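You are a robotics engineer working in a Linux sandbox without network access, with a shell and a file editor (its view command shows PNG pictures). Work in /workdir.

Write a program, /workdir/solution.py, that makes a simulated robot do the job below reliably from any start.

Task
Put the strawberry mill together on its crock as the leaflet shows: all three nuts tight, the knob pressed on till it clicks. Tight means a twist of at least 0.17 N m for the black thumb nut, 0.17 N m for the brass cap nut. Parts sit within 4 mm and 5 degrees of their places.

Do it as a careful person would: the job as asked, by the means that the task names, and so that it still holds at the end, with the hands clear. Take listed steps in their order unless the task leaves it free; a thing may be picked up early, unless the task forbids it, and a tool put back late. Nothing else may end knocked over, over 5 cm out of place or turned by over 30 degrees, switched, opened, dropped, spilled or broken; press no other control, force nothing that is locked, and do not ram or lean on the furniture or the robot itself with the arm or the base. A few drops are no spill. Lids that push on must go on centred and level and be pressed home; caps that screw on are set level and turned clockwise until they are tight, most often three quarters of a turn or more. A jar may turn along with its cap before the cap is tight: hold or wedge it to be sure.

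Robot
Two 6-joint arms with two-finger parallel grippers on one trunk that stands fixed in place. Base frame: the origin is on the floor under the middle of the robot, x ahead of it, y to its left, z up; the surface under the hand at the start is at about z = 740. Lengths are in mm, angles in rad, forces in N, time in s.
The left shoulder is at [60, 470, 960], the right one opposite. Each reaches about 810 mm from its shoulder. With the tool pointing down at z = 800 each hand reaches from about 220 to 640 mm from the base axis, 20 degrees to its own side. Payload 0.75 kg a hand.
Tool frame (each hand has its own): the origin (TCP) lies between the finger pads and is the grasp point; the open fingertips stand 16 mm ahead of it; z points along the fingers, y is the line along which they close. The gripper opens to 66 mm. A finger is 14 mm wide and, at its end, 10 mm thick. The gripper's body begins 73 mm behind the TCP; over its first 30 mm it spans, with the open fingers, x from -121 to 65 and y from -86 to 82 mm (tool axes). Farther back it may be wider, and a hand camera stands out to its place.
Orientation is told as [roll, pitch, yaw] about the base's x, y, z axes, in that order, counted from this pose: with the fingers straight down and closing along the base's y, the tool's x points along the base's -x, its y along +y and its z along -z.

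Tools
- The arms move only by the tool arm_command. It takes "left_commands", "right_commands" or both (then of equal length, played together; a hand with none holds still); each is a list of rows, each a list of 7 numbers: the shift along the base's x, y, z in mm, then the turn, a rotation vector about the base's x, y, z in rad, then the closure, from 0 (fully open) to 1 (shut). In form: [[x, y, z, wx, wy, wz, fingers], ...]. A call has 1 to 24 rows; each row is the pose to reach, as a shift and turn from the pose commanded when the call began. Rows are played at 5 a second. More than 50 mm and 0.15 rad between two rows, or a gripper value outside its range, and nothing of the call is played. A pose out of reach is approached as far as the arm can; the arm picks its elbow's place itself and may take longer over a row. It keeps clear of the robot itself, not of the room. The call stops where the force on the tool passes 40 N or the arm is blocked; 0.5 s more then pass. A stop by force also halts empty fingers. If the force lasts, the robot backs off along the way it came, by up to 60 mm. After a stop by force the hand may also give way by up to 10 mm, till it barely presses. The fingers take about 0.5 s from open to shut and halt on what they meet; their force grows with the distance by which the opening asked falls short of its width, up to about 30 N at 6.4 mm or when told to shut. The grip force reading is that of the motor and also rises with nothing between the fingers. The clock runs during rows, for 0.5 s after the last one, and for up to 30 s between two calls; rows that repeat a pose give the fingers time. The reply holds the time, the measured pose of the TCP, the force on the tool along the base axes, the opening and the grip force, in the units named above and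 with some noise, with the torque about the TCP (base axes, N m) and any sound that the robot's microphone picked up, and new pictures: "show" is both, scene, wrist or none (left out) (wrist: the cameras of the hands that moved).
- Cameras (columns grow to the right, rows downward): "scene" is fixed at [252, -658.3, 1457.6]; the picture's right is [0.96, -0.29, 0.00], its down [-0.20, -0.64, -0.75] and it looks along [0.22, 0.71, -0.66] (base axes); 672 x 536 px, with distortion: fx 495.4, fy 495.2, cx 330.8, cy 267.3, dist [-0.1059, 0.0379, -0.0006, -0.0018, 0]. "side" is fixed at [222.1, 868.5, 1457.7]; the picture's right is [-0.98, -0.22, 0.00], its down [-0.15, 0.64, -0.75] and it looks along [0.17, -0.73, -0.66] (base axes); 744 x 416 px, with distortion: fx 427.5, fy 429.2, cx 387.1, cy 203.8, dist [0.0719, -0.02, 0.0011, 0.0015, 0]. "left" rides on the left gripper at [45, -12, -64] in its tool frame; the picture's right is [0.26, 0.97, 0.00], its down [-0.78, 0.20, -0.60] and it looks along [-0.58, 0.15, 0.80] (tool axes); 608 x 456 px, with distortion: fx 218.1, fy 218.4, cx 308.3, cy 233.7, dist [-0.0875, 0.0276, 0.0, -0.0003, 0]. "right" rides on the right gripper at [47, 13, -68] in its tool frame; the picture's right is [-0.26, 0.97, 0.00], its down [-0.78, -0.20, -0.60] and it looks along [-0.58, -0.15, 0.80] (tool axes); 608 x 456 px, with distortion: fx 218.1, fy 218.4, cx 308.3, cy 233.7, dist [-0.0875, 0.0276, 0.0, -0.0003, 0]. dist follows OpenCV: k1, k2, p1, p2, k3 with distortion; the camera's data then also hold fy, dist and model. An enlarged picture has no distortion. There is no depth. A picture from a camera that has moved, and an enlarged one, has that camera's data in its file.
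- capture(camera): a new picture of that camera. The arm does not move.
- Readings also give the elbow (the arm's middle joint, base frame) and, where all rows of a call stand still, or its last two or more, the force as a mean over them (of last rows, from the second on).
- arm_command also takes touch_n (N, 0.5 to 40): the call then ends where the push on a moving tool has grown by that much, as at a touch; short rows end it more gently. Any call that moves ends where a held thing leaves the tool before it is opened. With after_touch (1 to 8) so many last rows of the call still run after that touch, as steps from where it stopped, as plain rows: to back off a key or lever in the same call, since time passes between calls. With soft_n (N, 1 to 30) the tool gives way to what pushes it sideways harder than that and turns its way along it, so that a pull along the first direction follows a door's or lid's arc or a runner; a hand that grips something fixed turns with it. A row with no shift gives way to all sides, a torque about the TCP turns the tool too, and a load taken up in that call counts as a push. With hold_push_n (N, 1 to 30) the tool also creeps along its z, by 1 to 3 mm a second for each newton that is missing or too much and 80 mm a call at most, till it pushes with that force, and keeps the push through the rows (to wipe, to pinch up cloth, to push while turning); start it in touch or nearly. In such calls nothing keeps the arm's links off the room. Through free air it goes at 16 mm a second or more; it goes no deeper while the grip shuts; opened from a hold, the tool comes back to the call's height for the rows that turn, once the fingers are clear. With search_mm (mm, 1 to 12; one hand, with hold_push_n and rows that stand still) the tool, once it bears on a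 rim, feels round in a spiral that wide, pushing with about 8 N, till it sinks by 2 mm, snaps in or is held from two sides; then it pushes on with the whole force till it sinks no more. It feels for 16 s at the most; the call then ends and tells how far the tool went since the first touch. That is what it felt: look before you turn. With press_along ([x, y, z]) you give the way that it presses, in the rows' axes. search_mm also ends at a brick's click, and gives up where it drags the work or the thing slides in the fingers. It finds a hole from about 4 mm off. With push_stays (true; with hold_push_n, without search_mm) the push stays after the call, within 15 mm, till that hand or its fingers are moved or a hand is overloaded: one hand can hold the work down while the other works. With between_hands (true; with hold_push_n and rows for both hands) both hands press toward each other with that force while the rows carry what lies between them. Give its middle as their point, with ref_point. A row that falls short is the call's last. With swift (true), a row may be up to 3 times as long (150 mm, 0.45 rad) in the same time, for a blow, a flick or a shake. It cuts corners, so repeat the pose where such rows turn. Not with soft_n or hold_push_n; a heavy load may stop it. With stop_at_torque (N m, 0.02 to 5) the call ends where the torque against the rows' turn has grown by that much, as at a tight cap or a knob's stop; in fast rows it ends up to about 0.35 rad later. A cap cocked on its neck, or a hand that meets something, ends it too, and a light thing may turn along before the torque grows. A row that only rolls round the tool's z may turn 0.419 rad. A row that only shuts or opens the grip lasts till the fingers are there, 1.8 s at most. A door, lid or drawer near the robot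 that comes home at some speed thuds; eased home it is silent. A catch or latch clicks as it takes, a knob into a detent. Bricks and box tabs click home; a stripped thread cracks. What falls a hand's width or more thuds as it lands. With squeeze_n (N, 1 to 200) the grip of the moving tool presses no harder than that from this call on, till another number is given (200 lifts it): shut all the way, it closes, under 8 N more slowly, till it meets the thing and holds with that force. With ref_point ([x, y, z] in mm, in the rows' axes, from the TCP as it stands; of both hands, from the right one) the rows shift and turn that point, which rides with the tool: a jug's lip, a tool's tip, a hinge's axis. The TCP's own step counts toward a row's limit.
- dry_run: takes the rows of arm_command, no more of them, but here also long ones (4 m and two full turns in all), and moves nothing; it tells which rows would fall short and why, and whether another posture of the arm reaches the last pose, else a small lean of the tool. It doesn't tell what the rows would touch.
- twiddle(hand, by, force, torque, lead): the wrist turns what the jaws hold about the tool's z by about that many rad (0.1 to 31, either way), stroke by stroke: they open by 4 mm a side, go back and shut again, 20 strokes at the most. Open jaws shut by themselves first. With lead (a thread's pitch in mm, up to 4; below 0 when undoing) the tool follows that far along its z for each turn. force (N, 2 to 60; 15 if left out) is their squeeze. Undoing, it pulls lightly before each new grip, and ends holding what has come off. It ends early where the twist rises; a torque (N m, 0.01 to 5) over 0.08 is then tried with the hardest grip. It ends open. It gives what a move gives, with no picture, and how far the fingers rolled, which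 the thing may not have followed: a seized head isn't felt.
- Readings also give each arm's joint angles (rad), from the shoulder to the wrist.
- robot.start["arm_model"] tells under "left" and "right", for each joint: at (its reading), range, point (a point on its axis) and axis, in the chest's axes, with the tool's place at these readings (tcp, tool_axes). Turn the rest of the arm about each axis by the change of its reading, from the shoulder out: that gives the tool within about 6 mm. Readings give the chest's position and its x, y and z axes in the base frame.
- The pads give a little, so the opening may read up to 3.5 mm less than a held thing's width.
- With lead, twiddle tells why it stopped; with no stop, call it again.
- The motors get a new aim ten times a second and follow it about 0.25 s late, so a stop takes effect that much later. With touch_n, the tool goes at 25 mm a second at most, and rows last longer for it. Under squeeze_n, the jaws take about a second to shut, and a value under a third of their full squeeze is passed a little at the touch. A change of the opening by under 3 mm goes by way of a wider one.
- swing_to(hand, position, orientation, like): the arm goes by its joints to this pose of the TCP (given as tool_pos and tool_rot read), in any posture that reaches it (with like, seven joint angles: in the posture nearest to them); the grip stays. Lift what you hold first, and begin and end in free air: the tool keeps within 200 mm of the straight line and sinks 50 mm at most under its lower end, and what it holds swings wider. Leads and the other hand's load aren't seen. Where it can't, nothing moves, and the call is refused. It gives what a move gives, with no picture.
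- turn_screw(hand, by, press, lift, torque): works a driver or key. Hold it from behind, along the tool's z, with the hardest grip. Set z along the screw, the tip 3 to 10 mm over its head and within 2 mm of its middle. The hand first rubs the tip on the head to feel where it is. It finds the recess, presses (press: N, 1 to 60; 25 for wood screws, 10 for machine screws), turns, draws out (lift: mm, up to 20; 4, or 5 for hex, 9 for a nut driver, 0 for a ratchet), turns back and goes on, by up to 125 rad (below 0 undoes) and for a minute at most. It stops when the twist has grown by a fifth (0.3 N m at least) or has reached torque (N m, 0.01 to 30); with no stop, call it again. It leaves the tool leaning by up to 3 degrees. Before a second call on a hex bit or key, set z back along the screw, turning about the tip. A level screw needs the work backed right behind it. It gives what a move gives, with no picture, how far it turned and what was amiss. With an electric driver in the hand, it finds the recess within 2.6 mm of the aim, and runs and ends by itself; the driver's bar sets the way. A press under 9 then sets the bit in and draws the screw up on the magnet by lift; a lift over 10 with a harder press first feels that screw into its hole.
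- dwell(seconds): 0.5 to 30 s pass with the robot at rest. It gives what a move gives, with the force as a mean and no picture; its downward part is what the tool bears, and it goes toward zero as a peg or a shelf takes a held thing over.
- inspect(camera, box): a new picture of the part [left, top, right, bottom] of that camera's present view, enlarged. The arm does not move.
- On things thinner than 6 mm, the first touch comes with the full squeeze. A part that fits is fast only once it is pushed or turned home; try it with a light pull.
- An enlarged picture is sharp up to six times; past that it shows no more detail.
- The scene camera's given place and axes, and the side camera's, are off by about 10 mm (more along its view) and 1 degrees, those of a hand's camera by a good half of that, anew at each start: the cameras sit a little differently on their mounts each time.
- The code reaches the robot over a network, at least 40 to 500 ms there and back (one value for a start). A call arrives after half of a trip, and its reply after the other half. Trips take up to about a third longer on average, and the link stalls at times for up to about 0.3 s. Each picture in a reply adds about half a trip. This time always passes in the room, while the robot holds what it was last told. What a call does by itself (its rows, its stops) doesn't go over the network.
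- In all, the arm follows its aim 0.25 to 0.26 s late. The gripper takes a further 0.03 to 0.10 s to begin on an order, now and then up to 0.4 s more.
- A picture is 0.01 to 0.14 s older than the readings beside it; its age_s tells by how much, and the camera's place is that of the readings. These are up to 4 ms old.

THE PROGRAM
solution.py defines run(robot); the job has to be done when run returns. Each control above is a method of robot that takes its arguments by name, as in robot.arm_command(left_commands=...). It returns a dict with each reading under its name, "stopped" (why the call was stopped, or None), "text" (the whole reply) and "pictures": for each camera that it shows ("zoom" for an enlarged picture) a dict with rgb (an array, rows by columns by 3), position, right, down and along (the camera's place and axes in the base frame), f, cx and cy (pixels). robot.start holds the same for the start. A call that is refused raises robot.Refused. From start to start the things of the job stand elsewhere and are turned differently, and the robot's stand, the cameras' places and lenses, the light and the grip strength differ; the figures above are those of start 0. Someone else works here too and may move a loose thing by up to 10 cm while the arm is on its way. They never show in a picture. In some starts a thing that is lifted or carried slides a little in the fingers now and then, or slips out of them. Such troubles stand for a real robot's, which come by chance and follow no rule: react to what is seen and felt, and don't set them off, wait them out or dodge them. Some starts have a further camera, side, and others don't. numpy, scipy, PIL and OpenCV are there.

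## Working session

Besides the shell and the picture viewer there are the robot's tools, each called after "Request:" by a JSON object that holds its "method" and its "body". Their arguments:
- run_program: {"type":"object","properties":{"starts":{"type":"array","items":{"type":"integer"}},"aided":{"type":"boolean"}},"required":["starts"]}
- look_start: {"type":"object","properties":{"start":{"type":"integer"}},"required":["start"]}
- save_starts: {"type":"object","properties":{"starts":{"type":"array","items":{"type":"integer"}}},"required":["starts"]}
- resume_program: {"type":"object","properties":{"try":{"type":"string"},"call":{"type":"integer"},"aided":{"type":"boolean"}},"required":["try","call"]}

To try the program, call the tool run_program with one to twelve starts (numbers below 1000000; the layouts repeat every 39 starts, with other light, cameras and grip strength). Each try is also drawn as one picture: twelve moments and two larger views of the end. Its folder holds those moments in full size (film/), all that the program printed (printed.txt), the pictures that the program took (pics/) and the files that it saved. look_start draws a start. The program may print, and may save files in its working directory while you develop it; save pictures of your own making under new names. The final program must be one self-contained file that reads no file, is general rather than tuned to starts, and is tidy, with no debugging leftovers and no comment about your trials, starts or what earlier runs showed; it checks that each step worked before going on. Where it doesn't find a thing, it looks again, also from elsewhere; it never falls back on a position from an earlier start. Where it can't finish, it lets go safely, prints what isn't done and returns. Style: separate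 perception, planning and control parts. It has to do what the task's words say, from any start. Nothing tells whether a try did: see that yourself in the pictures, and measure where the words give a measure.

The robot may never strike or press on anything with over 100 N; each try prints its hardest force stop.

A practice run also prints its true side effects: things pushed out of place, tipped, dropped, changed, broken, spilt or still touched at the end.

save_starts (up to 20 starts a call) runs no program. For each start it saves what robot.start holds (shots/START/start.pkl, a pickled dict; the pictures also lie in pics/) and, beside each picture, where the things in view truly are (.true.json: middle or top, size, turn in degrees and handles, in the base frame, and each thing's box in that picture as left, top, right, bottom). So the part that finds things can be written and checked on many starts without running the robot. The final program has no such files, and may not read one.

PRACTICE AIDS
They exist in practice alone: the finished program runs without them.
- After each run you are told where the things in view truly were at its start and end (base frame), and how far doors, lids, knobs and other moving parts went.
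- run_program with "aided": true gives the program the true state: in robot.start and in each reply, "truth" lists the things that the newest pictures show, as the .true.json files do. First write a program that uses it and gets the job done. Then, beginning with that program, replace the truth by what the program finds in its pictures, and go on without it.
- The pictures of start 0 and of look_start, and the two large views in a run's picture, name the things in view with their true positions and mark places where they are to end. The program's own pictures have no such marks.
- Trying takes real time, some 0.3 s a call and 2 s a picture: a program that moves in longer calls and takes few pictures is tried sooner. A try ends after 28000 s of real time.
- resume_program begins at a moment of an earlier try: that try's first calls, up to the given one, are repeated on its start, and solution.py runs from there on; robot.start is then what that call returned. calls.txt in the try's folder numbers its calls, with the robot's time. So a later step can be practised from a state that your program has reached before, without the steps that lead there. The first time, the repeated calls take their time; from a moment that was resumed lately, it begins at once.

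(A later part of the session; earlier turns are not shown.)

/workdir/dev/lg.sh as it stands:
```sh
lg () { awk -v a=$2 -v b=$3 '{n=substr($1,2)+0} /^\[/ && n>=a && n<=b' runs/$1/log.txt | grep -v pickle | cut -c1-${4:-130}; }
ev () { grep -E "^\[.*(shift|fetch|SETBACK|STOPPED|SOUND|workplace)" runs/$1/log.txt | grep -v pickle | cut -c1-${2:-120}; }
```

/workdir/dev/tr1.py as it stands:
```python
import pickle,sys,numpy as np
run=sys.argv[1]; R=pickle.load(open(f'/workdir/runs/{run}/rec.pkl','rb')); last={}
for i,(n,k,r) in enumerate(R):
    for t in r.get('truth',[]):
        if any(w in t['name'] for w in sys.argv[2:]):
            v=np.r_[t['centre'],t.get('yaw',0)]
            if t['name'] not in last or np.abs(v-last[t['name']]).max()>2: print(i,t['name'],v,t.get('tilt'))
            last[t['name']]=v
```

Request:
{"method": "run_program", "body": {"starts": [49,55,45,62,63,65,66,78,79,80,81,82], "aided": true}}

```text
start 49: the program ran to its end; ended at 2099 s after 1340 calls; force stops 0; side effects: none; picture: runs/048_start49/film.png
truly, at the start (base frame, mm): stoneware crock middle [557.0, 0.0, 795.0], turned -1.0 degrees; mill hopper middle [705.0, 357.0, 775.0], turned -76.0 degrees; sieve disc middle [538.0, 388.0, 754.0], turned 168.0 degrees; mill paddle middle [451.0, 143.0, 773.0], turned -174.0 degrees; red bridge bar middle [596.0, -273.0, 759.0], turned -1.0 degrees; mill crank middle [578.0, -186.0, 757.0], turned 176.0 degrees; black thumb nut middle [452.0, -164.0, 747.0], turned 56.0 degrees; black thumb nut middle [491.0, -362.0, 751.0], turned -46.0 degrees; brass cap nut middle [505.0, -313.0, 752.0], turned 91.0 degrees; red crank knob middle [623.0, -121.0, 757.0], turned -65.0 degrees; yellow crank tray middle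 [595.0, -323.0, 748.0], turned -91.0 degrees
truly, at the end (base frame, mm): stoneware crock middle [483.0, -119.0, 795.0], turned -12.0 degrees; mill hopper middle [481.0, -118.0, 831.0], turned 167.0 degrees; sieve disc middle [480.0, -117.0, 813.0], turned 176.0 degrees; mill paddle middle [479.0, -118.0, 840.0], turned 49.0 degrees; red bridge bar middle [479.0, -119.0, 852.0], turned -12.0 degrees; mill crank middle [460.0, -140.0, 867.0], turned -131.0 degrees; black thumb nut middle [564.0, -137.0, 862.0], turned -131.0 degrees; black thumb nut middle [397.0, -99.0, 862.0], turned 79.0 degrees; brass cap nut middle [511.0, -119.0, 866.0], turned -90.0 degrees; red crank knob middle [623.0, -121.0, 757.0], turned -65.0 degrees; yellow crank tray middle [595.0, -323.0, 748.0], turned -91.0 degrees; yellow hopper tray middle [600.0, 334.0, 749.0], turned -91.0 degrees
A setback on the way to the cap: the cap is not where it was.
A setback on the way to the cap: the cap is not to be found.
A setback on the way to the cap: the cap is not to be found.
A setback on the way to the cap: the cap is not to be found.
A setback on the way to the cap: the cap is not to be found.
A setback on the way to the cap: the cap is not to be found.
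A setback on the way to the cap: the cap is not to be found.
The mill is not finished. Not in place or not fast: cap, knob.
undone ['cap', 'knob'] 2099.3

start 55: the program ran to its end; ended at 1743 s after 996 calls; force stops 0; side effects: none; picture: runs/048_start55/film.png
truly, at the start (base frame, mm): stoneware crock middle [608.0, -47.0, 795.0], turned -167.0 degrees; mill hopper middle [626.0, 288.0, 775.0], turned -88.0 degrees; sieve disc middle [452.0, 300.0, 754.0], turned 86.0 degrees; mill paddle middle [445.0, 189.0, 777.0], turned -94.0 degrees; red bridge bar middle [555.0, -305.0, 759.0], turned 0.0 degrees; mill crank middle [403.0, -499.0, 753.0], turned 149.0 degrees; black thumb nut middle [472.0, -424.0, 751.0], turned 62.0 degrees; black thumb nut middle [471.0, -530.0, 747.0], turned 163.0 degrees; brass cap nut middle [683.0, -394.0, 752.0], turned -101.0 degrees; red crank knob middle [420.0, -196.0, 757.0], turned -115.0 degrees; yellow crank tray middle [555.0, -355.0, 748.0], turned -90.0 degrees; yellow hopper tray middle [534.0, 240.0, 749.0], turned -94.0 degrees
truly, at the end (base frame, mm): stoneware crock middle [424.0, -156.0, 795.0], turned 166.0 degrees; mill hopper middle [425.0, -157.0, 831.0], turned 166.0 degrees; sieve disc middle [424.0, -158.0, 813.0], turned -160.0 degrees; mill paddle middle [423.0, -157.0, 840.0], turned 165.0 degrees; red bridge bar middle [424.0, -157.0, 852.0], turned -14.0 degrees; mill crank middle [396.0, -150.0, 870.0], turned 165.0 degrees; black thumb nut middle [342.0, -136.0, 862.0], turned -94.0 degrees; black thumb nut middle [508.0, -178.0, 862.0], turned -8.0 degrees; brass cap nut middle [423.0, -157.0, 874.0], turned -106.0 degrees; red crank knob middle [368.0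, -143.0, 881.0], turned 98.0 degrees; yellow crank tray middle [555.0, -355.0, 748.0], turned -90.0 degrees; yellow hopper tray middle [533.0, 240.0, 749.0], turned -94.0 degrees
undone [] 1742.4

start 45: the program ran to its end; ended at 1679 s after 1042 calls; force stops 0; side effects: none; picture: runs/048_start45/film.png
truly, at the start (base frame, mm): stoneware crock middle [505.0, -33.0, 795.0], turned -122.0 degrees; mill hopper middle [589.0, 306.0, 775.0], turned 95.0 degrees; sieve disc middle [398.0, 334.0, 754.0], turned 156.0 degrees; mill paddle middle [405.0, 205.0, 777.0], turned -89.0 degrees; red bridge bar middle [505.0, -305.0, 759.0], turned 0.0 degrees; mill crank middle [491.0, -213.0, 760.0], turned -160.0 degrees; black thumb nut middle [622.0, -383.0, 751.0], turned -75.0 degrees; black thumb nut middle [318.0, -205.0, 747.0], turned -171.0 degrees; brass cap nut middle [331.0, -344.0, 748.0], turned 165.0 degrees; red crank knob middle [662.0, -146.0, 757.0], turned -92.0 degrees; yellow hopper tray middle [490.0, 263.0, 749.0], turned -89.0 degrees; yellow crank tray middle [505.0, -355.0, 748.0], turned -90.0 degrees
truly, at the end (base frame, mm): stoneware crock middle [375.0, -116.0, 795.0], turned 155.0 degrees; mill hopper middle [376.0, -118.0, 831.0], turned -26.0 degrees; sieve disc middle [376.0, -117.0, 813.0], turned -68.0 degrees; mill paddle middle [376.0, -117.0, 840.0], turned 37.0 degrees; red bridge bar middle [376.0, -117.0, 852.0], turned -26.0 degrees; mill crank middle [350.0, -104.0, 869.0], turned 153.0 degrees; black thumb nut middle [299.0, -80.0, 862.0], turned 140.0 degrees; black thumb nut middle [454.0, -155.0, 862.0], turned -42.0 degrees; brass cap nut middle [375.0, -116.0, 874.0], turned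 41.0 degrees; red crank knob middle [325.0, -91.0, 881.0], turned -90.0 degrees; yellow crank tray middle [505.0, -355.0, 748.0], turned -90.0 degrees; yellow hopper tray middle [488.0, 264.0, 749.0], turned -90.0 degrees
undone [] 1678.8

start 62: the program ran to its end; ended at 1850 s after 1085 calls; force stops 0; side effects: none; picture: runs/048_start62/film.png
truly, at the start (base frame, mm): stoneware crock middle [517.0, 172.0, 795.0], turned 28.0 degrees; mill hopper middle [581.0, 495.0, 775.0], turned 5.0 degrees; sieve disc middle [412.0, 511.0, 754.0], turned 84.0 degrees; mill paddle middle [401.0, 400.0, 777.0], turned -96.0 degrees; red bridge bar middle [505.0, -155.0, 759.0], turned 0.0 degrees; mill crank middle [371.0, -371.0, 753.0], turned 35.0 degrees; black thumb nut middle [679.0, -286.0, 747.0], turned -31.0 degrees; black thumb nut middle [440.0, -343.0, 747.0], turned 3.0 degrees; brass cap nut middle [363.0, -264.0, 752.0], turned 121.0 degrees; red crank knob middle [373.0, -179.0, 761.0], turned 168.0 degrees; yellow crank tray middle [505.0, -205.0, 748.0], turned -90.0 degrees
truly, at the end (base frame, mm): stoneware crock middle [399.0, 205.0, 795.0], turned 4.0 degrees; mill hopper middle [397.0, 205.0, 831.0], turned 4.0 degrees; sieve disc middle [398.0, 206.0, 813.0], turned 28.0 degrees; mill paddle middle [397.0, 206.0, 840.0], turned 129.0 degrees; red bridge bar middle [397.0, 206.0, 852.0], turned 4.0 degrees; mill crank middle [369.0, 203.0, 869.0], turned -174.0 degrees; black thumb nut middle [311.0, 200.0, 862.0], turned 169.0 degrees; black thumb nut middle [483.0, 211.0, 862.0], turned 58.0 degrees; brass cap nut middle [396.0, 206.0, 874.0], turned -159.0 degrees; red crank knob middle [340.0, 200.0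, 881.0], turned 65.0 degrees; yellow hopper tray middle [489.0, 449.0, 749.0], turned -96.0 degrees; yellow crank tray middle [504.0, -205.0, 748.0], turned -90.0 degrees
undone [] 1849.4

start 63: the program ran to its end; ended at 1739 s after 1118 calls; force stops 0; side effects: none; picture: runs/048_start63/film.png
truly, at the start (base frame, mm): stoneware crock middle [480.0, 36.0, 795.0], turned 11.0 degrees; mill hopper middle [622.0, 348.0, 775.0], turned -74.0 degrees; sieve disc middle [464.0, 335.0, 754.0], turned 102.0 degrees; mill paddle middle [487.0, 225.0, 777.0], turned -78.0 degrees; red bridge bar middle [555.0, -305.0, 759.0], turned 0.0 degrees; mill crank middle [627.0, -58.0, 753.0], turned 85.0 degrees; black thumb nut middle [609.0, -514.0, 747.0], turned 144.0 degrees; black thumb nut middle [585.0, -205.0, 747.0], turned 128.0 degrees; brass cap nut middle [400.0, -158.0, 748.0], turned 29.0 degrees; red crank knob middle [476.0, -141.0, 757.0], turned -50.0 degrees; yellow crank tray middle [555.0, -355.0, 748.0], turned -90.0 degrees
truly, at the end (base frame, mm): stoneware crock middle [428.0, -157.0, 795.0], turned -20.0 degrees; mill hopper middle [430.0, -157.0, 831.0], turned -20.0 degrees; sieve disc middle [429.0, -158.0, 813.0], turned -126.0 degrees; mill paddle middle [429.0, -158.0, 840.0], turned 170.0 degrees; red bridge bar middle [429.0, -158.0, 852.0], turned -19.0 degrees; mill crank middle [402.0, -150.0, 870.0], turned 165.0 degrees; black thumb nut middle [350.0, -128.0, 862.0], turned -54.0 degrees; black thumb nut middle [511.0, -187.0, 862.0], turned 87.0 degrees; brass cap nut middle [428.0, -157.0, 874.0], turned 18.0 degrees; red crank knob middle [374.0, -142.0, 881.0], turned 128.0 degrees; yellow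 crank tray middle [555.0, -355.0, 748.0], turned -90.0 degrees; yellow hopper tray middle [558.0, 299.0, 749.0], turned -79.0 degrees
undone [] 1739.4

start 65: the program ran to its end; ended at 484 s after 289 calls; force stops 0; side effects: none; picture: runs/048_start65/film.png
truly, at the start (base frame, mm): stoneware crock middle [529.0, 15.0, 795.0], turned 2.0 degrees; mill hopper middle [597.0, 398.0, 775.0], turned -115.0 degrees; sieve disc middle [404.0, 431.0, 754.0], turned 172.0 degrees; mill paddle middle [426.0, 316.0, 777.0], turned -87.0 degrees; red bridge bar middle [505.0, -255.0, 759.0], turned 0.0 degrees; mill crank middle [359.0, -397.0, 765.0], turned -116.0 degrees; black thumb nut middle [390.0, 1.0, 747.0], turned -157.0 degrees; black thumb nut middle [501.0, -391.0, 751.0], turned -2.0 degrees; brass cap nut middle [464.0, -152.0, 748.0], turned -11.0 degrees; red crank knob middle [438.0, -464.0, 757.0], turned 126.0 degrees; yellow hopper tray middle [508.0, 377.0, 749.0], turned -87.0 degrees
truly, at the end (base frame, mm): stoneware crock middle [381.0, 155.0, 795.0], turned 11.0 degrees; mill hopper middle [380.0, 154.0, 831.0], turned -169.0 degrees; sieve disc middle [380.0, 153.0, 813.0], turned 92.0 degrees; mill paddle middle [380.0, 153.0, 839.0], turned -80.0 degrees; red bridge bar middle [358.0, -64.0, 743.0], turned 90.0 degrees; mill crank middle [359.0, -397.0, 765.0], turned -116.0 degrees; black thumb nut middle [349.0, 548.0, 747.0], turned -77.0 degrees; black thumb nut middle [501.0, -391.0, 751.0], turned -2.0 degrees; brass cap nut middle [464.0, -152.0, 748.0], turned -11.0 degrees; red crank knob middle [438.0, -464.0, 757.0], turned 126.0 degrees; yellow hopper tray middle [505.0, 378.0, 749.0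], turned -88.0 degrees; yellow crank tray middle [505.0, -305.0, 748.0], turned -90.0 degrees
A setback on the way to the bar: no hand can bring the bar to the mill.
A setback on the way to the bar: no hand can bring the bar to the mill.
A setback on the way to the bar: no hand can bring the bar to the mill.
A setback on the way to the bar: no hand can bring the bar to the mill.
A setback on the way to the bar: no hand can bring the bar to the mill.
A setback on the way to the bar: no hand can bring the bar to the mill.
A setback on the way to the bar: no hand can bring the bar to the mill.
The mill is not finished. Not in place or not fast: bar, nut, second nut, crank, cap, knob.
undone ['bar', 'nut', 'second nut', 'crank', 'cap', 'knob'] 483.5

start 66: the program ran to its end; ended at 1845 s after 1041 calls; force stops 0; side effects: none; picture: runs/048_start66/film.png
truly, at the start (base frame, mm): stoneware crock middle [396.0, -44.0, 795.0], turned 143.0 degrees; mill hopper middle [511.0, 340.0, 775.0], turned -77.0 degrees; sieve disc middle [357.0, 365.0, 754.0], turned 89.0 degrees; mill paddle middle [316.0, 240.0, 778.0], turned -111.0 degrees; red bridge bar middle [455.0, -255.0, 759.0], turned 0.0 degrees; mill crank middle [620.0, -81.0, 753.0], turned 83.0 degrees; black thumb nut middle [465.0, -210.0, 751.0], turned 64.0 degrees; black thumb nut middle [429.0, -371.0, 751.0], turned 56.0 degrees; brass cap nut middle [577.0, -374.0, 752.0], turned -20.0 degrees; red crank knob middle [426.0, -468.0, 757.0], turned 32.0 degrees; yellow crank tray middle [455.0, -305.0, 748.0], turned -90.0 degrees; yellow hopper tray middle [441.0, 309.0, 749.0], turned -91.0 degrees
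truly, at the end (base frame, mm): stoneware crock middle [331.0, -101.0, 795.0], turned 163.0 degrees; mill hopper middle [332.0, -102.0, 831.0], turned 163.0 degrees; sieve disc middle [331.0, -102.0, 813.0], turned -64.0 degrees; mill paddle middle [330.0, -102.0, 840.0], turned 48.0 degrees; red bridge bar middle [330.0, -101.0, 852.0], turned -16.0 degrees; mill crank middle [303.0, -95.0, 869.0], turned 166.0 degrees; black thumb nut middle [414.0, -126.0, 862.0], turned 162.0 degrees; black thumb nut middle [249.0, -77.0, 862.0], turned -85.0 degrees; brass cap nut middle [329.0, -101.0, 874.0], turned 47.0 degrees; red crank knob middle [275.0, -87.0, 881.0], turned -108.0 degrees; yellow hopper tray middle [441.0, 309.0, 749.0], turned -91.0 degrees; yellow crank tray middle [455.0, -305.0, 748.0], turned -90.0 degrees
undone [] 1844.6

start 78: the program ran to its end; ended at 2175 s after 1078 calls; force stops 0; side effects: none; picture: runs/048_start78/film.png
truly, at the start (base frame, mm): stoneware crock middle [507.0, 45.0, 795.0], turned 165.0 degrees; mill hopper middle [552.0, 467.0, 775.0], turned -95.0 degrees; sieve disc middle [369.0, 451.0, 754.0], turned 96.0 degrees; mill paddle middle [322.0, 53.0, 773.0], turned -3.0 degrees; red bridge bar middle [434.0, -213.0, 759.0], turned -1.0 degrees; mill crank middle [425.0, -318.0, 757.0], turned -93.0 degrees; black thumb nut middle [345.0, -103.0, 747.0], turned -62.0 degrees; black thumb nut middle [404.0, -167.0, 751.0], turned 153.0 degrees; brass cap nut middle [337.0, -21.0, 748.0], turned 6.0 degrees; red crank knob middle [462.0, -93.0, 757.0], turned -96.0 degrees; yellow crank tray middle [433.0, -263.0, 748.0], turned -91.0 degrees; yellow hopper tray middle [459.0, 405.0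, 749.0], turned -84.0 degrees
truly, at the end (base frame, mm): stoneware crock middle [423.0, 191.0, 795.0], turned -167.0 degrees; mill hopper middle [421.0, 190.0, 831.0], turned -167.0 degrees; sieve disc middle [422.0, 191.0, 813.0], turned 20.0 degrees; mill paddle middle [422.0, 191.0, 840.0], turned 77.0 degrees; red bridge bar middle [422.0, 190.0, 852.0], turned -167.0 degrees; mill crank middle [394.0, 183.0, 869.0], turned -165.0 degrees; black thumb nut middle [338.0, 171.0, 862.0], turned 101.0 degrees; black thumb nut middle [505.0, 210.0, 862.0], turned -169.0 degrees; brass cap nut middle [421.0, 190.0, 874.0], turned 152.0 degrees; red crank knob middle [366.0, 176.0, 881.0], turned 139.0 degrees; yellow hopper tray middle [459.0, 405.0, 749.0], turned -84.0 degrees; yellow crank tray middle [433.0, -263.0, 748.0], turned -91.0 degrees
undone [] 2174.5

start 79: the program ran to its end; ended at 1961 s after 1125 calls; force stops 0; side effects: none; picture: runs/048_start79/film.png
truly, at the start (base frame, mm): stoneware crock middle [573.0, 49.0, 795.0], turned -13.0 degrees; mill hopper middle [579.0, 278.0, 775.0], turned -178.0 degrees; sieve disc middle [407.0, 312.0, 754.0], turned -94.0 degrees; mill paddle middle [375.0, -36.0, 773.0], turned 12.0 degrees; red bridge bar middle [505.0, -255.0, 759.0], turned 0.0 degrees; mill crank middle [545.0, -157.0, 761.0], turned -117.0 degrees; black thumb nut middle [361.0, -203.0, 751.0], turned 86.0 degrees; black thumb nut middle [358.0, -462.0, 747.0], turned -163.0 degrees; brass cap nut middle [626.0, -144.0, 748.0], turned 124.0 degrees; red crank knob middle [447.0, -462.0, 757.0], turned -23.0 degrees; yellow hopper tray middle [498.0, 320.0, 749.0], turned -84.0 degrees; yellow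 crank tray middle [505.0, -305.0, 748.0], turned -90.0 degrees
truly, at the end (base frame, mm): stoneware crock middle [390.0, -108.0, 795.0], turned -15.0 degrees; mill hopper middle [387.0, -108.0, 831.0], turned 165.0 degrees; sieve disc middle [387.0, -109.0, 813.0], turned 131.0 degrees; mill paddle middle [386.0, -108.0, 840.0], turned -133.0 degrees; red bridge bar middle [387.0, -108.0, 852.0], turned -15.0 degrees; mill crank middle [359.0, -101.0, 869.0], turned 164.0 degrees; black thumb nut middle [471.0, -130.0, 862.0], turned -136.0 degrees; black thumb nut middle [304.0, -86.0, 862.0], turned -6.0 degrees; brass cap nut middle [385.0, -108.0, 874.0], turned 166.0 degrees; red crank knob middle [331.0, -93.0, 881.0], turned -168.0 degrees; yellow hopper tray middle [498.0, 320.0, 749.0], turned -84.0 degrees; yellow crank tray middle [503.0, -300.0, 748.0], turned -92.0 degrees
A setback on the way to the hopper: the paddle is not where it was.
A setback on the way to the nut: the nut sits askew in the fingers.
A setback on the way to the crank: the crank is not in the fingers.
undone [] 1960.8

start 80: the program ran to its end; ended at 1918 s after 1128 calls; force stops 0; side effects: none; picture: runs/048_start80/film.png
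truly, at the start (base frame, mm): stoneware crock middle [545.0, 156.0, 795.0], turned 105.0 degrees; mill hopper middle [533.0, 482.0, 775.0], turned -107.0 degrees; sieve disc middle [363.0, 539.0, 754.0], turned 88.0 degrees; mill paddle middle [309.0, 232.0, 773.0], turned 137.0 degrees; red bridge bar middle [440.0, -85.0, 759.0], turned 2.0 degrees; mill crank middle [294.0, -183.0, 765.0], turned 62.0 degrees; black thumb nut middle [339.0, -225.0, 751.0], turned 102.0 degrees; black thumb nut middle [419.0, -305.0, 747.0], turned -33.0 degrees; brass cap nut middle [408.0, 62.0, 748.0], turned -114.0 degrees; red crank knob middle [522.0, -36.0, 761.0], turned 94.0 degrees; yellow crank tray middle [442.0, -135.0, 748.0], turned -88.0 degrees; yellow hopper tray middle [446.0, 481.0, 749.0], turned -92.0 degrees; mill leaflet middle [763.0, 185.0, 873.0], turned -94.0 degrees
truly, at the end (base frame, mm): stoneware crock middle [390.0, 226.0, 795.0], turned 115.0 degrees; mill hopper middle [389.0, 226.0, 831.0], turned -65.0 degrees; sieve disc middle [390.0, 226.0, 813.0], turned 23.0 degrees; mill paddle middle [390.0, 226.0, 840.0], turned -61.0 degrees; red bridge bar middle [389.0, 226.0, 852.0], turned -65.0 degrees; mill crank middle [376.0, 251.0, 870.0], turned 118.0 degrees; black thumb nut middle [353.0, 304.0, 862.0], turned -45.0 degrees; black thumb nut middle [425.0, 148.0, 862.0], turned -146.0 degrees; brass cap nut middle [389.0, 227.0, 874.0], turned 87.0 degrees; red crank knob middle [363.0, 276.0, 881.0], turned -129.0 degrees; yellow hopper tray middle [446.0, 481.0, 749.0], turned -92.0 degrees
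A setback on the way to the hopper: the crock is not to be found.
undone [] 1918.1

start 81: the program ran to its end; ended at 930 s after 533 calls; force stops 0; side effects: none; picture: runs/048_start81/film.png
truly, at the start (base frame, mm): stoneware crock middle [402.0, -48.0, 795.0], turned 46.0 degrees; mill hopper middle [502.0, 350.0, 775.0], turned -91.0 degrees; sieve disc middle [348.0, 408.0, 754.0], turned 89.0 degrees; mill paddle middle [444.0, 152.0, 773.0], turned 88.0 degrees; red bridge bar middle [455.0, -255.0, 759.0], turned 0.0 degrees; mill crank middle [473.0, -213.0, 764.0], turned 1.0 degrees; black thumb nut middle [498.0, -462.0, 747.0], turned 139.0 degrees; black thumb nut middle [324.0, -240.0, 751.0], turned 155.0 degrees; brass cap nut middle [639.0, -236.0, 748.0], turned 140.0 degrees; red crank knob middle [642.0, -453.0, 757.0], turned -43.0 degrees; yellow crank tray middle [455.0, -305.0, 748.0], turned -90.0 degrees
truly, at the end (base frame, mm): stoneware crock middle [339.0, -96.0, 795.0], turned -17.0 degrees; mill hopper middle [338.0, -96.0, 831.0], turned 162.0 degrees; sieve disc middle [338.0, -96.0, 813.0], turned -179.0 degrees; mill paddle middle [338.0, -96.0, 839.0], turned 115.0 degrees; red bridge bar middle [337.0, -96.0, 852.0], turned -18.0 degrees; mill crank middle [479.0, -208.0, 764.0], turned 1.0 degrees; black thumb nut middle [420.0, -122.0, 862.0], turned -58.0 degrees; black thumb nut middle [354.0, -366.0, 751.0], turned -127.0 degrees; brass cap nut middle [639.0, -236.0, 748.0], turned 140.0 degrees; red crank knob middle [642.0, -453.0, 757.0], turned -43.0 degrees; yellow hopper tray middle [432.0, 352.0, 749.0], turned -91.0 degrees; yellow crank tray middle [465.0, -299.0, 748.0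], turned -90.0 degrees
A setback on the way to the second nut: no hand can bring the second nut to the mill.
A setback on the way to the second nut: no hand can bring the second nut to the mill.
A setback on the way to the second nut: no hand can bring the second nut to the mill.
A setback on the way to the second nut: no hand can bring the second nut to the mill.
A setback on the way to the second nut: no hand can bring the second nut to the mill.
A setback on the way to the second nut: no hand can bring the second nut to the mill.
A setback on the way to the second nut: no hand can bring the second nut to the mill.
The mill is not finished. Not in place or not fast: second nut, crank, cap, knob.
undone ['second nut', 'crank', 'cap', 'knob'] 929.8

start 82: the program ran to its end; ended at 1552 s after 966 calls; force stops 0; side effects: none; picture: runs/048_start82/film.png
truly, at the start (base frame, mm): stoneware crock middle [504.0, 98.0, 795.0], turned 93.0 degrees; mill hopper middle [525.0, 448.0, 775.0], turned -78.0 degrees; sieve disc middle [361.0, 468.0, 754.0], turned 102.0 degrees; mill paddle middle [368.0, 351.0, 777.0], turned 44.0 degrees; red bridge bar middle [455.0, -205.0, 759.0], turned 0.0 degrees; mill crank middle [352.0, -94.0, 753.0], turned 174.0 degrees; black thumb nut middle [599.0, -195.0, 751.0], turned -8.0 degrees; black thumb nut middle [362.0, -155.0, 751.0], turned -115.0 degrees; brass cap nut middle [265.0, -325.0, 748.0], turned -109.0 degrees; red crank knob middle [407.0, -43.0, 757.0], turned -118.0 degrees; yellow crank tray middle [455.0, -255.0, 748.0], turned -90.0 degrees
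truly, at the end (base frame, mm): stoneware crock middle [348.0, 186.0, 795.0], turned 114.0 degrees; mill hopper middle [347.0, 186.0, 831.0], turned -66.0 degrees; sieve disc middle [347.0, 185.0, 813.0], turned 35.0 degrees; mill paddle middle [347.0, 186.0, 840.0], turned -120.0 degrees; red bridge bar middle [347.0, 186.0, 852.0], turned 115.0 degrees; mill crank middle [334.0, 211.0, 869.0], turned 116.0 degrees; black thumb nut middle [311.0, 265.0, 862.0], turned 158.0 degrees; black thumb nut middle [382.0, 108.0, 862.0], turned 93.0 degrees; brass cap nut middle [346.0, 187.0, 874.0], turned -58.0 degrees; red crank knob middle [321.0, 237.0, 881.0], turned 73.0 degrees; yellow hopper tray middle [456.0, 432.0, 749.0], turned -78.0 degrees; yellow crank tray middle [455.0, -255.0, 748.0], turned -90.0 degrees
A setback on the way to the sieve: the sieve is not where it was.
undone [] 1551.7
```

```bash
cd /workdir; source dev/lg.sh; ev 048_start65 140; ev 048_start81 140; ev 048_start49 140; ls runs/048_start65/ck* runs/048_start81/ck*
```

```text
[76] workplace [386. 156.] 11.36 1.47 now 71.02 0.11
[102] workplace [384.23 155.61] 11.14 1.0 now 1.0 0.1
[102] fetch hopper left 0.08 0.0 27.8 27.8
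[138] fetch sieve left 0.1 0.0 33 33
[178] fetch paddle left 0.09 0.0 34 34
[220] shift bar right 0.27 [350. -70. 740.]
[241] workplace [384.47 155.64] 11.27 1.0 now 1.0 0.1
[241] workplace [384.47 155.64] 11.27 1.0 now 1.0 0.1
[241] workplace [384.47 155.64] 11.27 1.0 now 1.0 0.1
[241] workplace [384.47 155.64] 11.27 1.0 now 1.0 0.1
[241] workplace [384.47 155.64] 11.27 1.0 now 1.0 0.1
[241] workplace [384.47 155.64] 11.27 1.0 now 1.0 0.1
[241] SETBACK bar no hand can bring the bar to the mill 
[244] shift second nut left 0.5 [350. 550. 740.]
[272] workplace [384.47 155.64] 11.27 1.0 now 1.0 0.1
[272] workplace [384.47 155.64] 11.27 1.0 now 1.0 0.1
[272] workplace [384.47 155.64] 11.27 1.0 now 1.0 0.1
[272] workplace [384.47 155.64] 11.27 1.0 now 1.0 0.1
[272] workplace [384.47 155.64] 11.27 1.0 now 1.0 0.1
[272] workplace [384.47 155.64] 11.27 1.0 now 1.0 0.1
[272] workplace [384.47 155.64] 11.27 1.0 now 1.0 0.1
[272] workplace [384.47 155.64] 11.27 1.0 now 1.0 0.1
[272] SETBACK bar no hand can bring the bar to the mill 
[275] workplace [384.47 155.64] 11.27 1.0 now 1.0 0.1
[275] workplace [384.47 155.64] 11.27 1.0 now 1.0 0.1
[275] workplace [384.47 155.64] 11.27 1.0 now 1.0 0.1
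[275] workplace [384.47 155.64] 11.27 1.0 now 1.0 0.1
[275] workplace [384.47 155.64] 11.27 1.0 now 1.0 0.1
[275] workplace [384.47 155.64] 11.27 1.0 now 1.0 0.1
[275] workplace [384.47 155.64] 11.27 1.0 now 1.0 0.1
[275] workplace [384.47 155.64] 11.27 1.0 now 1.0 0.1
[275] SETBACK bar no hand can bring the bar to the mill 
[278] workplace [384.47 155.64] 11.27 1.0 now 1.0 0.1
[278] workplace [384.47 155.64] 11.27 1.0 now 1.0 0.1
[278] workplace [384.47 155.64] 11.27 1.0 now 1.0 0.1
[278] workplace [384.47 155.64] 11.27 1.0 now 1.0 0.1
[278] workplace [384.47 155.64] 11.27 1.0 now 1.0 0.1
[278] workplace [384.47 155.64] 11.27 1.0 now 1.0 0.1
[278] workplace [384.47 155.64] 11.27 1.0 now 1.0 0.1
[278] workplace [384.47 155.64] 11.27 1.0 now 1.0 0.1
[278] SETBACK bar no hand can bring the bar to the mill 
[281] workplace [384.47 155.64] 11.27 1.0 now 1.0 0.1
[281] workplace [384.47 155.64] 11.27 1.0 now 1.0 0.1
[281] workplace [384.47 155.64] 11.27 1.0 now 1.0 0.1
[281] workplace [384.47 155.64] 11.27 1.0 now 1.0 0.1
[281] workplace [384.47 155.64] 11.27 1.0 now 1.0 0.1
[281] workplace [384.47 155.64] 11.27 1.0 now 1.0 0.1
[281] workplace [384.47 155.64] 11.27 1.0 now 1.0 0.1
[281] workplace [384.47 155.64] 11.27 1.0 now 1.0 0.1
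[281] SETBACK bar no hand can bring the bar to the mill 
[284] workplace [384.47 155.64] 11.27 1.0 now 1.0 0.1
[284] workplace [384.47 155.64] 11.27 1.0 now 1.0 0.1
[284] workplace [384.47 155.64] 11.27 1.0 now 1.0 0.1
[284] workplace [384.47 155.64] 11.27 1.0 now 1.0 0.1
[284] workplace [384.47 155.64] 11.27 1.0 now 1.0 0.1
[284] workplace [384.47 155.64] 11.27 1.0 now 1.0 0.1
[284] workplace [384.47 155.64] 11.27 1.0 now 1.0 0.1
[284] workplace [384.47 155.64] 11.27 1.0 now 1.0 0.1
[284] SETBACK bar no hand can bring the bar to the mill 
[286] workplace [384.47 155.64] 11.27 1.0 now 1.0 0.1
[286] workplace [384.47 155.64] 11.27 1.0 now 1.0 0.1
[286] workplace [384.47 155.64] 11.27 1.0 now 1.0 0.1
[286] workplace [384.47 155.64] 11.27 1.0 now 1.0 0.1
[286] workplace [384.47 155.64] 11.27 1.0 now 1.0 0.1
[286] workplace [384.47 155.64] 11.27 1.0 now 1.0 0.1
[286] workplace [384.47 155.64] 11.27 1.0 now 1.0 0.1
[286] workplace [384.47 155.64] 11.27 1.0 now 1.0 0.1
[286] SETBACK bar no hand can bring the bar to the mill 
[113] workplace [338. -92.] -14.06 0.6 now 5.23 0.13
[139] workplace [338. -92.] -15.36 0.12 now 0.13 0.11
[139] fetch hopper left 0.38 12.0 27.8 27.8
[184] fetch sieve left 0.9 24.0 33 33
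[245] fetch paddle left 0.84 24.0 34 34
[293] fetch bar right 0.25 0.0 40 48
[339] fetch nut right 0.1 0.0 47 47
[482] STOPPED arm_command stopped in row 10 (right hand): the torque grew by the amount asked; the commanded pose is now the measured one
[491] shift second nut right 1.18 [ 350. -370.  744.]
[513] workplace [340.88 -93.08] -18.02 0.05 now 0.05 0.05
[513] workplace [340.88 -93.08] -18.02 0.05 now 0.05 0.05
[513] workplace [340.88 -93.08] -18.02 0.05 now 0.05 0.05
[513] workplace [340.88 -93.08] -18.02 0.05 now 0.05 0.05
[513] workplace [340.88 -93.08] -18.02 0.05 now 0.05 0.05
[513] workplace [340.88 -93.08] -18.02 0.05 now 0.05 0.05
[513] SETBACK second nut no hand can bring the second nut to the mill 
[516] workplace [340.88 -93.08] -18.02 0.05 now 0.05 0.05
[516] workplace [340.88 -93.08] -18.02 0.05 now 0.05 0.05
[516] workplace [340.88 -93.08] -18.02 0.05 now 0.05 0.05
[516] workplace [340.88 -93.08] -18.02 0.05 now 0.05 0.05
[516] workplace [340.88 -93.08] -18.02 0.05 now 0.05 0.05
[516] workplace [340.88 -93.08] -18.02 0.05 now 0.05 0.05
[516] workplace [340.88 -93.08] -18.02 0.05 now 0.05 0.05
[516] workplace [340.88 -93.08] -18.02 0.05 now 0.05 0.05
[516] SETBACK second nut no hand can bring the second nut to the mill 
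[519] workplace [340.88 -93.08] -18.02 0.05 now 0.05 0.05
[519] workplace [340.88 -93.08] -18.02 0.05 now 0.05 0.05
[519] workplace [340.88 -93.08] -18.02 0.05 now 0.05 0.05
[519] workplace [340.88 -93.08] -18.02 0.05 now 0.05 0.05
[519] workplace [340.88 -93.08] -18.02 0.05 now 0.05 0.05
[519] workplace [340.88 -93.08] -18.02 0.05 now 0.05 0.05
[519] workplace [340.88 -93.08] -18.02 0.05 now 0.05 0.05
[519] workplace [340.88 -93.08] -18.02 0.05 now 0.05 0.05
[519] SETBACK second nut no hand can bring the second nut to the mill 
[522] workplace [340.88 -93.08] -18.02 0.05 now 0.05 0.05
[522] workplace [340.88 -93.08] -18.02 0.05 now 0.05 0.05
[522] workplace [340.88 -93.08] -18.02 0.05 now 0.05 0.05
[522] workplace [340.88 -93.08] -18.02 0.05 now 0.05 0.05
[522] workplace [340.88 -93.08] -18.02 0.05 now 0.05 0.05
[522] workplace [340.88 -93.08] -18.02 0.05 now 0.05 0.05
[522] workplace [340.88 -93.08] -18.02 0.05 now 0.05 0.05
[522] workplace [340.88 -93.08] -18.02 0.05 now 0.05 0.05
[522] SETBACK second nut no hand can bring the second nut to the mill 
[525] workplace [340.88 -93.08] -18.02 0.05 now 0.05 0.05
[525] workplace [340.88 -93.08] -18.02 0.05 now 0.05 0.05
[525] workplace [340.88 -93.08] -18.02 0.05 now 0.05 0.05
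[525] workplace [340.88 -93.08] -18.02 0.05 now 0.05 0.05
[525] workplace [340.88 -93.08] -18.02 0.05 now 0.05 0.05
[525] workplace [340.88 -93.08] -18.02 0.05 now 0.05 0.05
[525] workplace [340.88 -93.08] -18.02 0.05 now 0.05 0.05
[525] workplace [340.88 -93.08] -18.02 0.05 now 0.05 0.05
[525] SETBACK second nut no hand can bring the second nut to the mill 
[528] workplace [340.88 -93.08] -18.02 0.05 now 0.05 0.05
[528] workplace [340.88 -93.08] -18.02 0.05 now 0.05 0.05
[528] workplace [340.88 -93.08] -18.02 0.05 now 0.05 0.05
[528] workplace [340.88 -93.08] -18.02 0.05 now 0.05 0.05
[528] workplace [340.88 -93.08] -18.02 0.05 now 0.05 0.05
[528] workplace [340.88 -93.08] -18.02 0.05 now 0.05 0.05
[528] workplace [340.88 -93.08] -18.02 0.05 now 0.05 0.05
[528] workplace [340.88 -93.08] -18.02 0.05 now 0.05 0.05
[528] SETBACK second nut no hand can bring the second nut to the mill 
[530] workplace [340.88 -93.08] -18.02 0.05 now 0.05 0.05
[530] workplace [340.88 -93.08] -18.02 0.05 now 0.05 0.05
[530] workplace [340.88 -93.08] -18.02 0.05 now 0.05 0.05
[530] workplace [340.88 -93.08] -18.02 0.05 now 0.05 0.05
[530] workplace [340.88 -93.08] -18.02 0.05 now 0.05 0.05
[530] workplace [340.88 -93.08] -18.02 0.05 now 0.05 0.05
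[530] workplace [340.88 -93.08] -18.02 0.05 now 0.05 0.05
[530] workplace [340.88 -93.08] -18.02 0.05 now 0.05 0.05
[530] SETBACK second nut no hand can bring the second nut to the mill 
[110] workplace [ 482. -124.] -1.45 7.3 now 88.47 5.24
[110] shift nut right 0.11 [ 550. -390.  744.]
[134] shift crank right 4.95 [ 510. -410.  744.]
[181] workplace [ 482. -124.] -1.69 5.42 now 5.46 5.24
[181] fetch hopper left 2.43 45.0 27.8 27.8
[230] shift sieve left 0.36 [460.  10. 740.]
[250] shift sieve left 0.47 [480.  40. 740.]
[269] shift sieve left 0.44 [460.  10. 740.]
[291] fetch sieve right 3.59 24.0 33 33
[345] shift paddle left 0.61 [450.  10. 740.]
[365] fetch paddle right 0.79 24.0 34 34
[423] fetch bar right 0.24 12.0 48 48
[467] workplace [ 482. -124.] -91.87 6.3 now 36.94 5.65
[500] workplace [ 481.73 -120.16] -102.16 5.48 now 5.8 5.36
[500] fetch nut right 0.07 0.0 47 47
[594] STOPPED arm_command stopped in row 17 (right hand): the torque grew by the amount asked; the commanded pose is now the measured one
[605] workplace [ 482. -124.] -12.62 2.02 now 36.27 1.42
[635] workplace [ 482. -124.] -2.67 1.47 now 1.68 1.24
[635] fetch second nut right 0.1 0.0 47 47
[778] fetch crank right 0.34 0.0 28.2 42.2
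[821] fetch cap right 0.33 0.0 45 45
[868] SETBACK cap the cap is not where it was 
[950] SETBACK cap the cap is not to be found 
[1026] SETBACK cap the cap is not to be found 
[1105] SETBACK cap the cap is not to be found 
[1181] SETBACK cap the cap is not to be found 
[1257] SETBACK cap the cap is not to be found 
[1337] SETBACK cap the cap is not to be found 
runs/048_start65/ck_hop.pkl
runs/048_start65/ck_map.pkl
runs/048_start65/ck_pad.pkl
runs/048_start65/ck_sie.pkl
runs/048_start81/ck_bar.pkl
runs/048_start81/ck_hop.pkl
runs/048_start81/ck_map.pkl
runs/048_start81/ck_nut.pkl
runs/048_start81/ck_pad.pkl
runs/048_start81/ck_sie.pkl
```

```bash
cd /workdir; source dev/lg.sh; lg 048_start65 220 241 | grep -v workplace | head -24; lg 048_start81 491 513 | grep -v workplace | head -28; python dev/tr1.py 048_start81 tray crank | head
```

```text
[220] locate hopper 0.57 400 [-0.1 -0.2 -0.1 -0.1 -0.1  0. ] 0.24
[220] locate paddle 0.46 400 [-0.4  0.2  0.6 -0.   0.1 -0.9] 0.84
[220] seated paddle 0.57 0.46 [-0.29 -0.42  0.6 ] 0.11 -0.88 [('paddle', [380.0, 153.0, 839.0], -80.0, 0, [806.0, 873.0])]
[220] checkpoint pad t 337.3 cpu 55 MB 266 00:36
[220] shift bar right 0.27 [350. -70. 740.]
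[224] locate bar 0.64 400 [-0.8 -0.3  0.5  0.3  0.  -0. ] 0.13
[226] at 14 [ 0.2  0.  -1.6  0.4 -0.2 -0.2]
[227] locate bar 0.64 400 [ 0.  -0.  -0.5  0.3 -0.  -0. ] 0.12
[228] at 0 [-0.5 -0.4 -0.5  0.1  0.3  0. ]
[229] shut 25.5 26
[231] locate bar 0.68 400 [-0.2  0.9 -0.1  0.3 -0.6 -0. ] 0.19
[231] grip 25.5 [ 1.95  0.29 16.72] [-0.2 -0.1]
[234] locate bar 0.63 400 [ 0.5  0.7 -0.1  0.3 -0.5 -0.1] 0.19
[234] grip 25.5 [ 1.87  0.25 16.75] [-0.9 -0.8]
[236] down False [ 0.6  1.2  0.1  0.3 -0.  -0.3] [-4. -6.  2.]
[237] down False [ 0.7  0.5 -1.9  0.1 -0.2 -0.1] [-4. -7.  8.]
[238] down True [ 0.7  0.5 -1.9  0.1 -0.2 -0.1] [-2. -5.  8.]
[241] SETBACK bar no hand can bring the bar to the mill 
[491] locate hopper+bar 0.47 400 [ 0.3  0.3 -1.5  0.6  0.3 -2.5] 0.37
[491] checkpoint nut t 785.9 cpu 80 MB 266 00:47
[491] shift second nut right 1.18 [ 350. -370.  744.]
[495] locate nut 0.7 276 [ 0.5 -0.  -0.5 -0.5  0.3 -0. ] 0.13
[497] at 14 [-0.1 -0.8  0.4  0.6 -0.1  0. ]
[498] locate nut 0.67 275 [ 0.5 -0.1  0.1 -0.2  0.1 -0. ] 0.18
[501] at 0 [ 0.  -0.  -0.3  0.1 -0.   0.1]
[502] shut 24.1 25
[504] locate nut 0.61 275 [ 0.3  1.   0.3 -0.  -0.1 -0. ] 0.14
[504] grip 24.1 [ 3.21 -0.19 22.87] [-0.  -0.1]
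[506] locate nut 0.8 276 [-1.2 -0.4 -0.2  0.1  0.1 -0. ] 0.11
[506] grip 24.1 [ 3.35 -0.18 22.9 ] [-1.3 -0. ]
[508] down False [-1.9  0.3 -6.1 -0.1  0.5 -0.1] [-6. -2. 14.]
[509] down False [-1.5  0.2 -6.5  0.2  0.4  0.1] [-9. -3. 30.]
[510] down True [-1.5  0.1 -6.4 -0.   0.4  0.3] [-10.  -4.  24.]
[513] SETBACK second nut no hand can bring the second nut to the mill 
0 mill crank [ 473. -213.  764.    1.] 11
0 red crank knob [ 642. -453.  757.  -43.] 0
0 yellow crank tray [ 455. -305.  748.  -90.] 0
3 yellow hopper tray [432. 352. 749. -91.] 0
512 mill crank [ 479. -208.  764.    1.] 11
512 yellow crank tray [ 465. -299.  748.  -90.] 0
```

```bash
cd /workdir; awk '$1>=502 && $1<=513' runs/048_start81/moves.txt | cut -c1-230; echo; awk '$1>=229 && $1<=241' runs/048_start65/moves.txt | cut -c1-230
```

```text
503 r F 1 want    0.0  -77.9   -4.2   32.1   81.4  -34.4 | miss    0.9   -0.2    0.7    4.7   -0.5    2.1 | lead   -0.9  -12.7   -4.8   -0.8    1.3   -3.9 | band    4.2   12.8    4.5    1.7    1.1    2.7
505 r F 17 want -550.4   13.3  -29.3  433.1  314.2 -2523.7 | miss    1.2   -8.4    5.9   -0.5  -22.0   -2.1 | lead   -4.3  -11.7   -4.7   -1.7    2.1   -2.6 | band    4.2   12.7    4.5    1.7    1.1    2.7
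507 r F 1 want    0.0   70.3   -5.8   22.2  -38.8  -25.9 | miss    0.9   17.4    0.7   -4.8   -5.3    3.2 | lead   -0.9    5.6   -4.7    3.6    0.9   -4.0 | band    4.2   11.3    4.5    1.9    1.1    2.7
508 r c 1 want   -0.9   15.8   -0.5   19.2  -26.4  -21.3 | miss    1.9    2.1   -0.1   -1.9    5.6    5.5 | lead   -6.1    9.2    0.1    3.7   -6.6   -8.2 | band    4.2   11.3    4.5    1.9    1.1    2.7
509 r c 1 want   -1.9   15.4   -0.3    9.9  -21.7  -15.3 | miss   -1.4  -14.2    1.0   -2.5   19.2    2.8 | lead   -2.8   25.4   -1.0    4.3  -20.3   -5.5 | band    4.2   11.3    4.5    1.9    1.1    2.7
510 r c 1 want    1.4    4.3   -0.7   -2.1  -10.2    2.9 | miss    1.0   -4.4   -0.4   -4.8   11.5    1.5 | lead    3.2   17.4    1.3    0.5  -13.4    1.4 | band    4.2   11.3    4.5    1.9    1.1    2.7
511 r c 1 want    0.0    0.0    0.0    0.0    0.0    0.0 | miss    1.9   -0.5   -0.1   -4.0    0.3    3.2 | lead   -1.9    0.5    0.1    4.0   -0.3   -3.2 | band    4.2   11.3    4.5    1.9    1.1    2.7
513 r F 2 want  -12.3  -92.7  -11.1  -41.3  101.1   40.4 | miss    5.8    4.6    3.8   -7.3   -1.2    2.8 | lead   -6.0  -13.3   -6.0    1.2    1.5    1.6 | band    4.3   11.5    4.5    1.7    1.1    2.6

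230 r F 1 want   -0.0  -46.5   -7.1    0.0   53.8    0.1 | miss    0.9   13.5   -5.6   -0.7   -0.1    0.4 | lead   -0.9  -16.4   -3.7    0.7    1.6   -0.4 | band    5.6   12.3    6.5    1.7    1.5    3.5
232 r F 1 want  502.1  -32.0    8.5  -13.0   21.8 -1067.4 | miss    2.3    1.6   -1.2   -5.5    7.1    7.0 | lead    5.4  -12.4    6.6   -1.3    1.1   -4.1 | band    5.6   12.3    6.5    1.6    1.5    3.7
233 r F 1 want   -2.3   43.7   10.8    5.1  -62.3   -6.2 | miss    0.9   -5.4    7.4   -0.6  -13.6   -4.6 | lead   -6.0   14.7    3.5    1.8    4.1   -1.8 | band    5.7   13.0    6.5    1.7    1.3    3.7
235 r F 1 want   -2.8   46.9  -10.4    5.5  -16.5   -1.1 | miss    1.7   -1.4    3.1   -2.0    2.1    0.1 | lead   -6.8   13.8   -8.2    2.8   -2.5   -3.7 | band    5.9   13.1    6.8    1.7    1.3    3.7
236 r c 1 want   -1.7   11.6   -3.2    1.9  -12.2   -0.0 | miss   -1.0    0.4   -1.6    3.7   -3.9    1.3 | lead   -4.9   12.7   -5.2   -2.0    2.6   -1.3 | band    5.9   13.1    6.8    1.7    1.3    3.7
237 r c 1 want    1.0    9.5    1.2   -3.8   -5.6   -1.2 | miss    0.2   -5.3   -1.5   -2.1    4.3    2.8 | lead    5.6   18.4    1.5    0.3   -5.6   -6.5 | band    5.9   13.1    6.8    1.7    1.3    3.7
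238 r c 1 want   -0.2    2.2    1.6    2.1   -1.4   -2.9 | miss    0.2   -2.2   -1.6   -2.1    1.4    2.8 | lead   -0.2   18.1   10.0    4.5   -2.7   -6.5 | band    5.9   13.1    6.8    1.7    1.3    3.7
239 r c 1 want    0.0    0.0    0.0    0.0    0.0    0.0 | miss   -0.2    0.4   -1.3    1.9    2.1   -1.3 | lead    0.2   -0.4    1.3   -1.9   -2.1    1.3 | band    5.9   13.1    6.8    1.7    1.3    3.7
241 r F 2 want    0.3  -61.3   -5.5    0.4   67.0   -0.4 | miss    0.7    4.1   -7.2    1.3    0.7   -0.0 | lead    2.2  -15.4   -2.8    0.0    1.0   -1.6 | band    4.9   13.6    6.4    1.7    1.3    3.6
```

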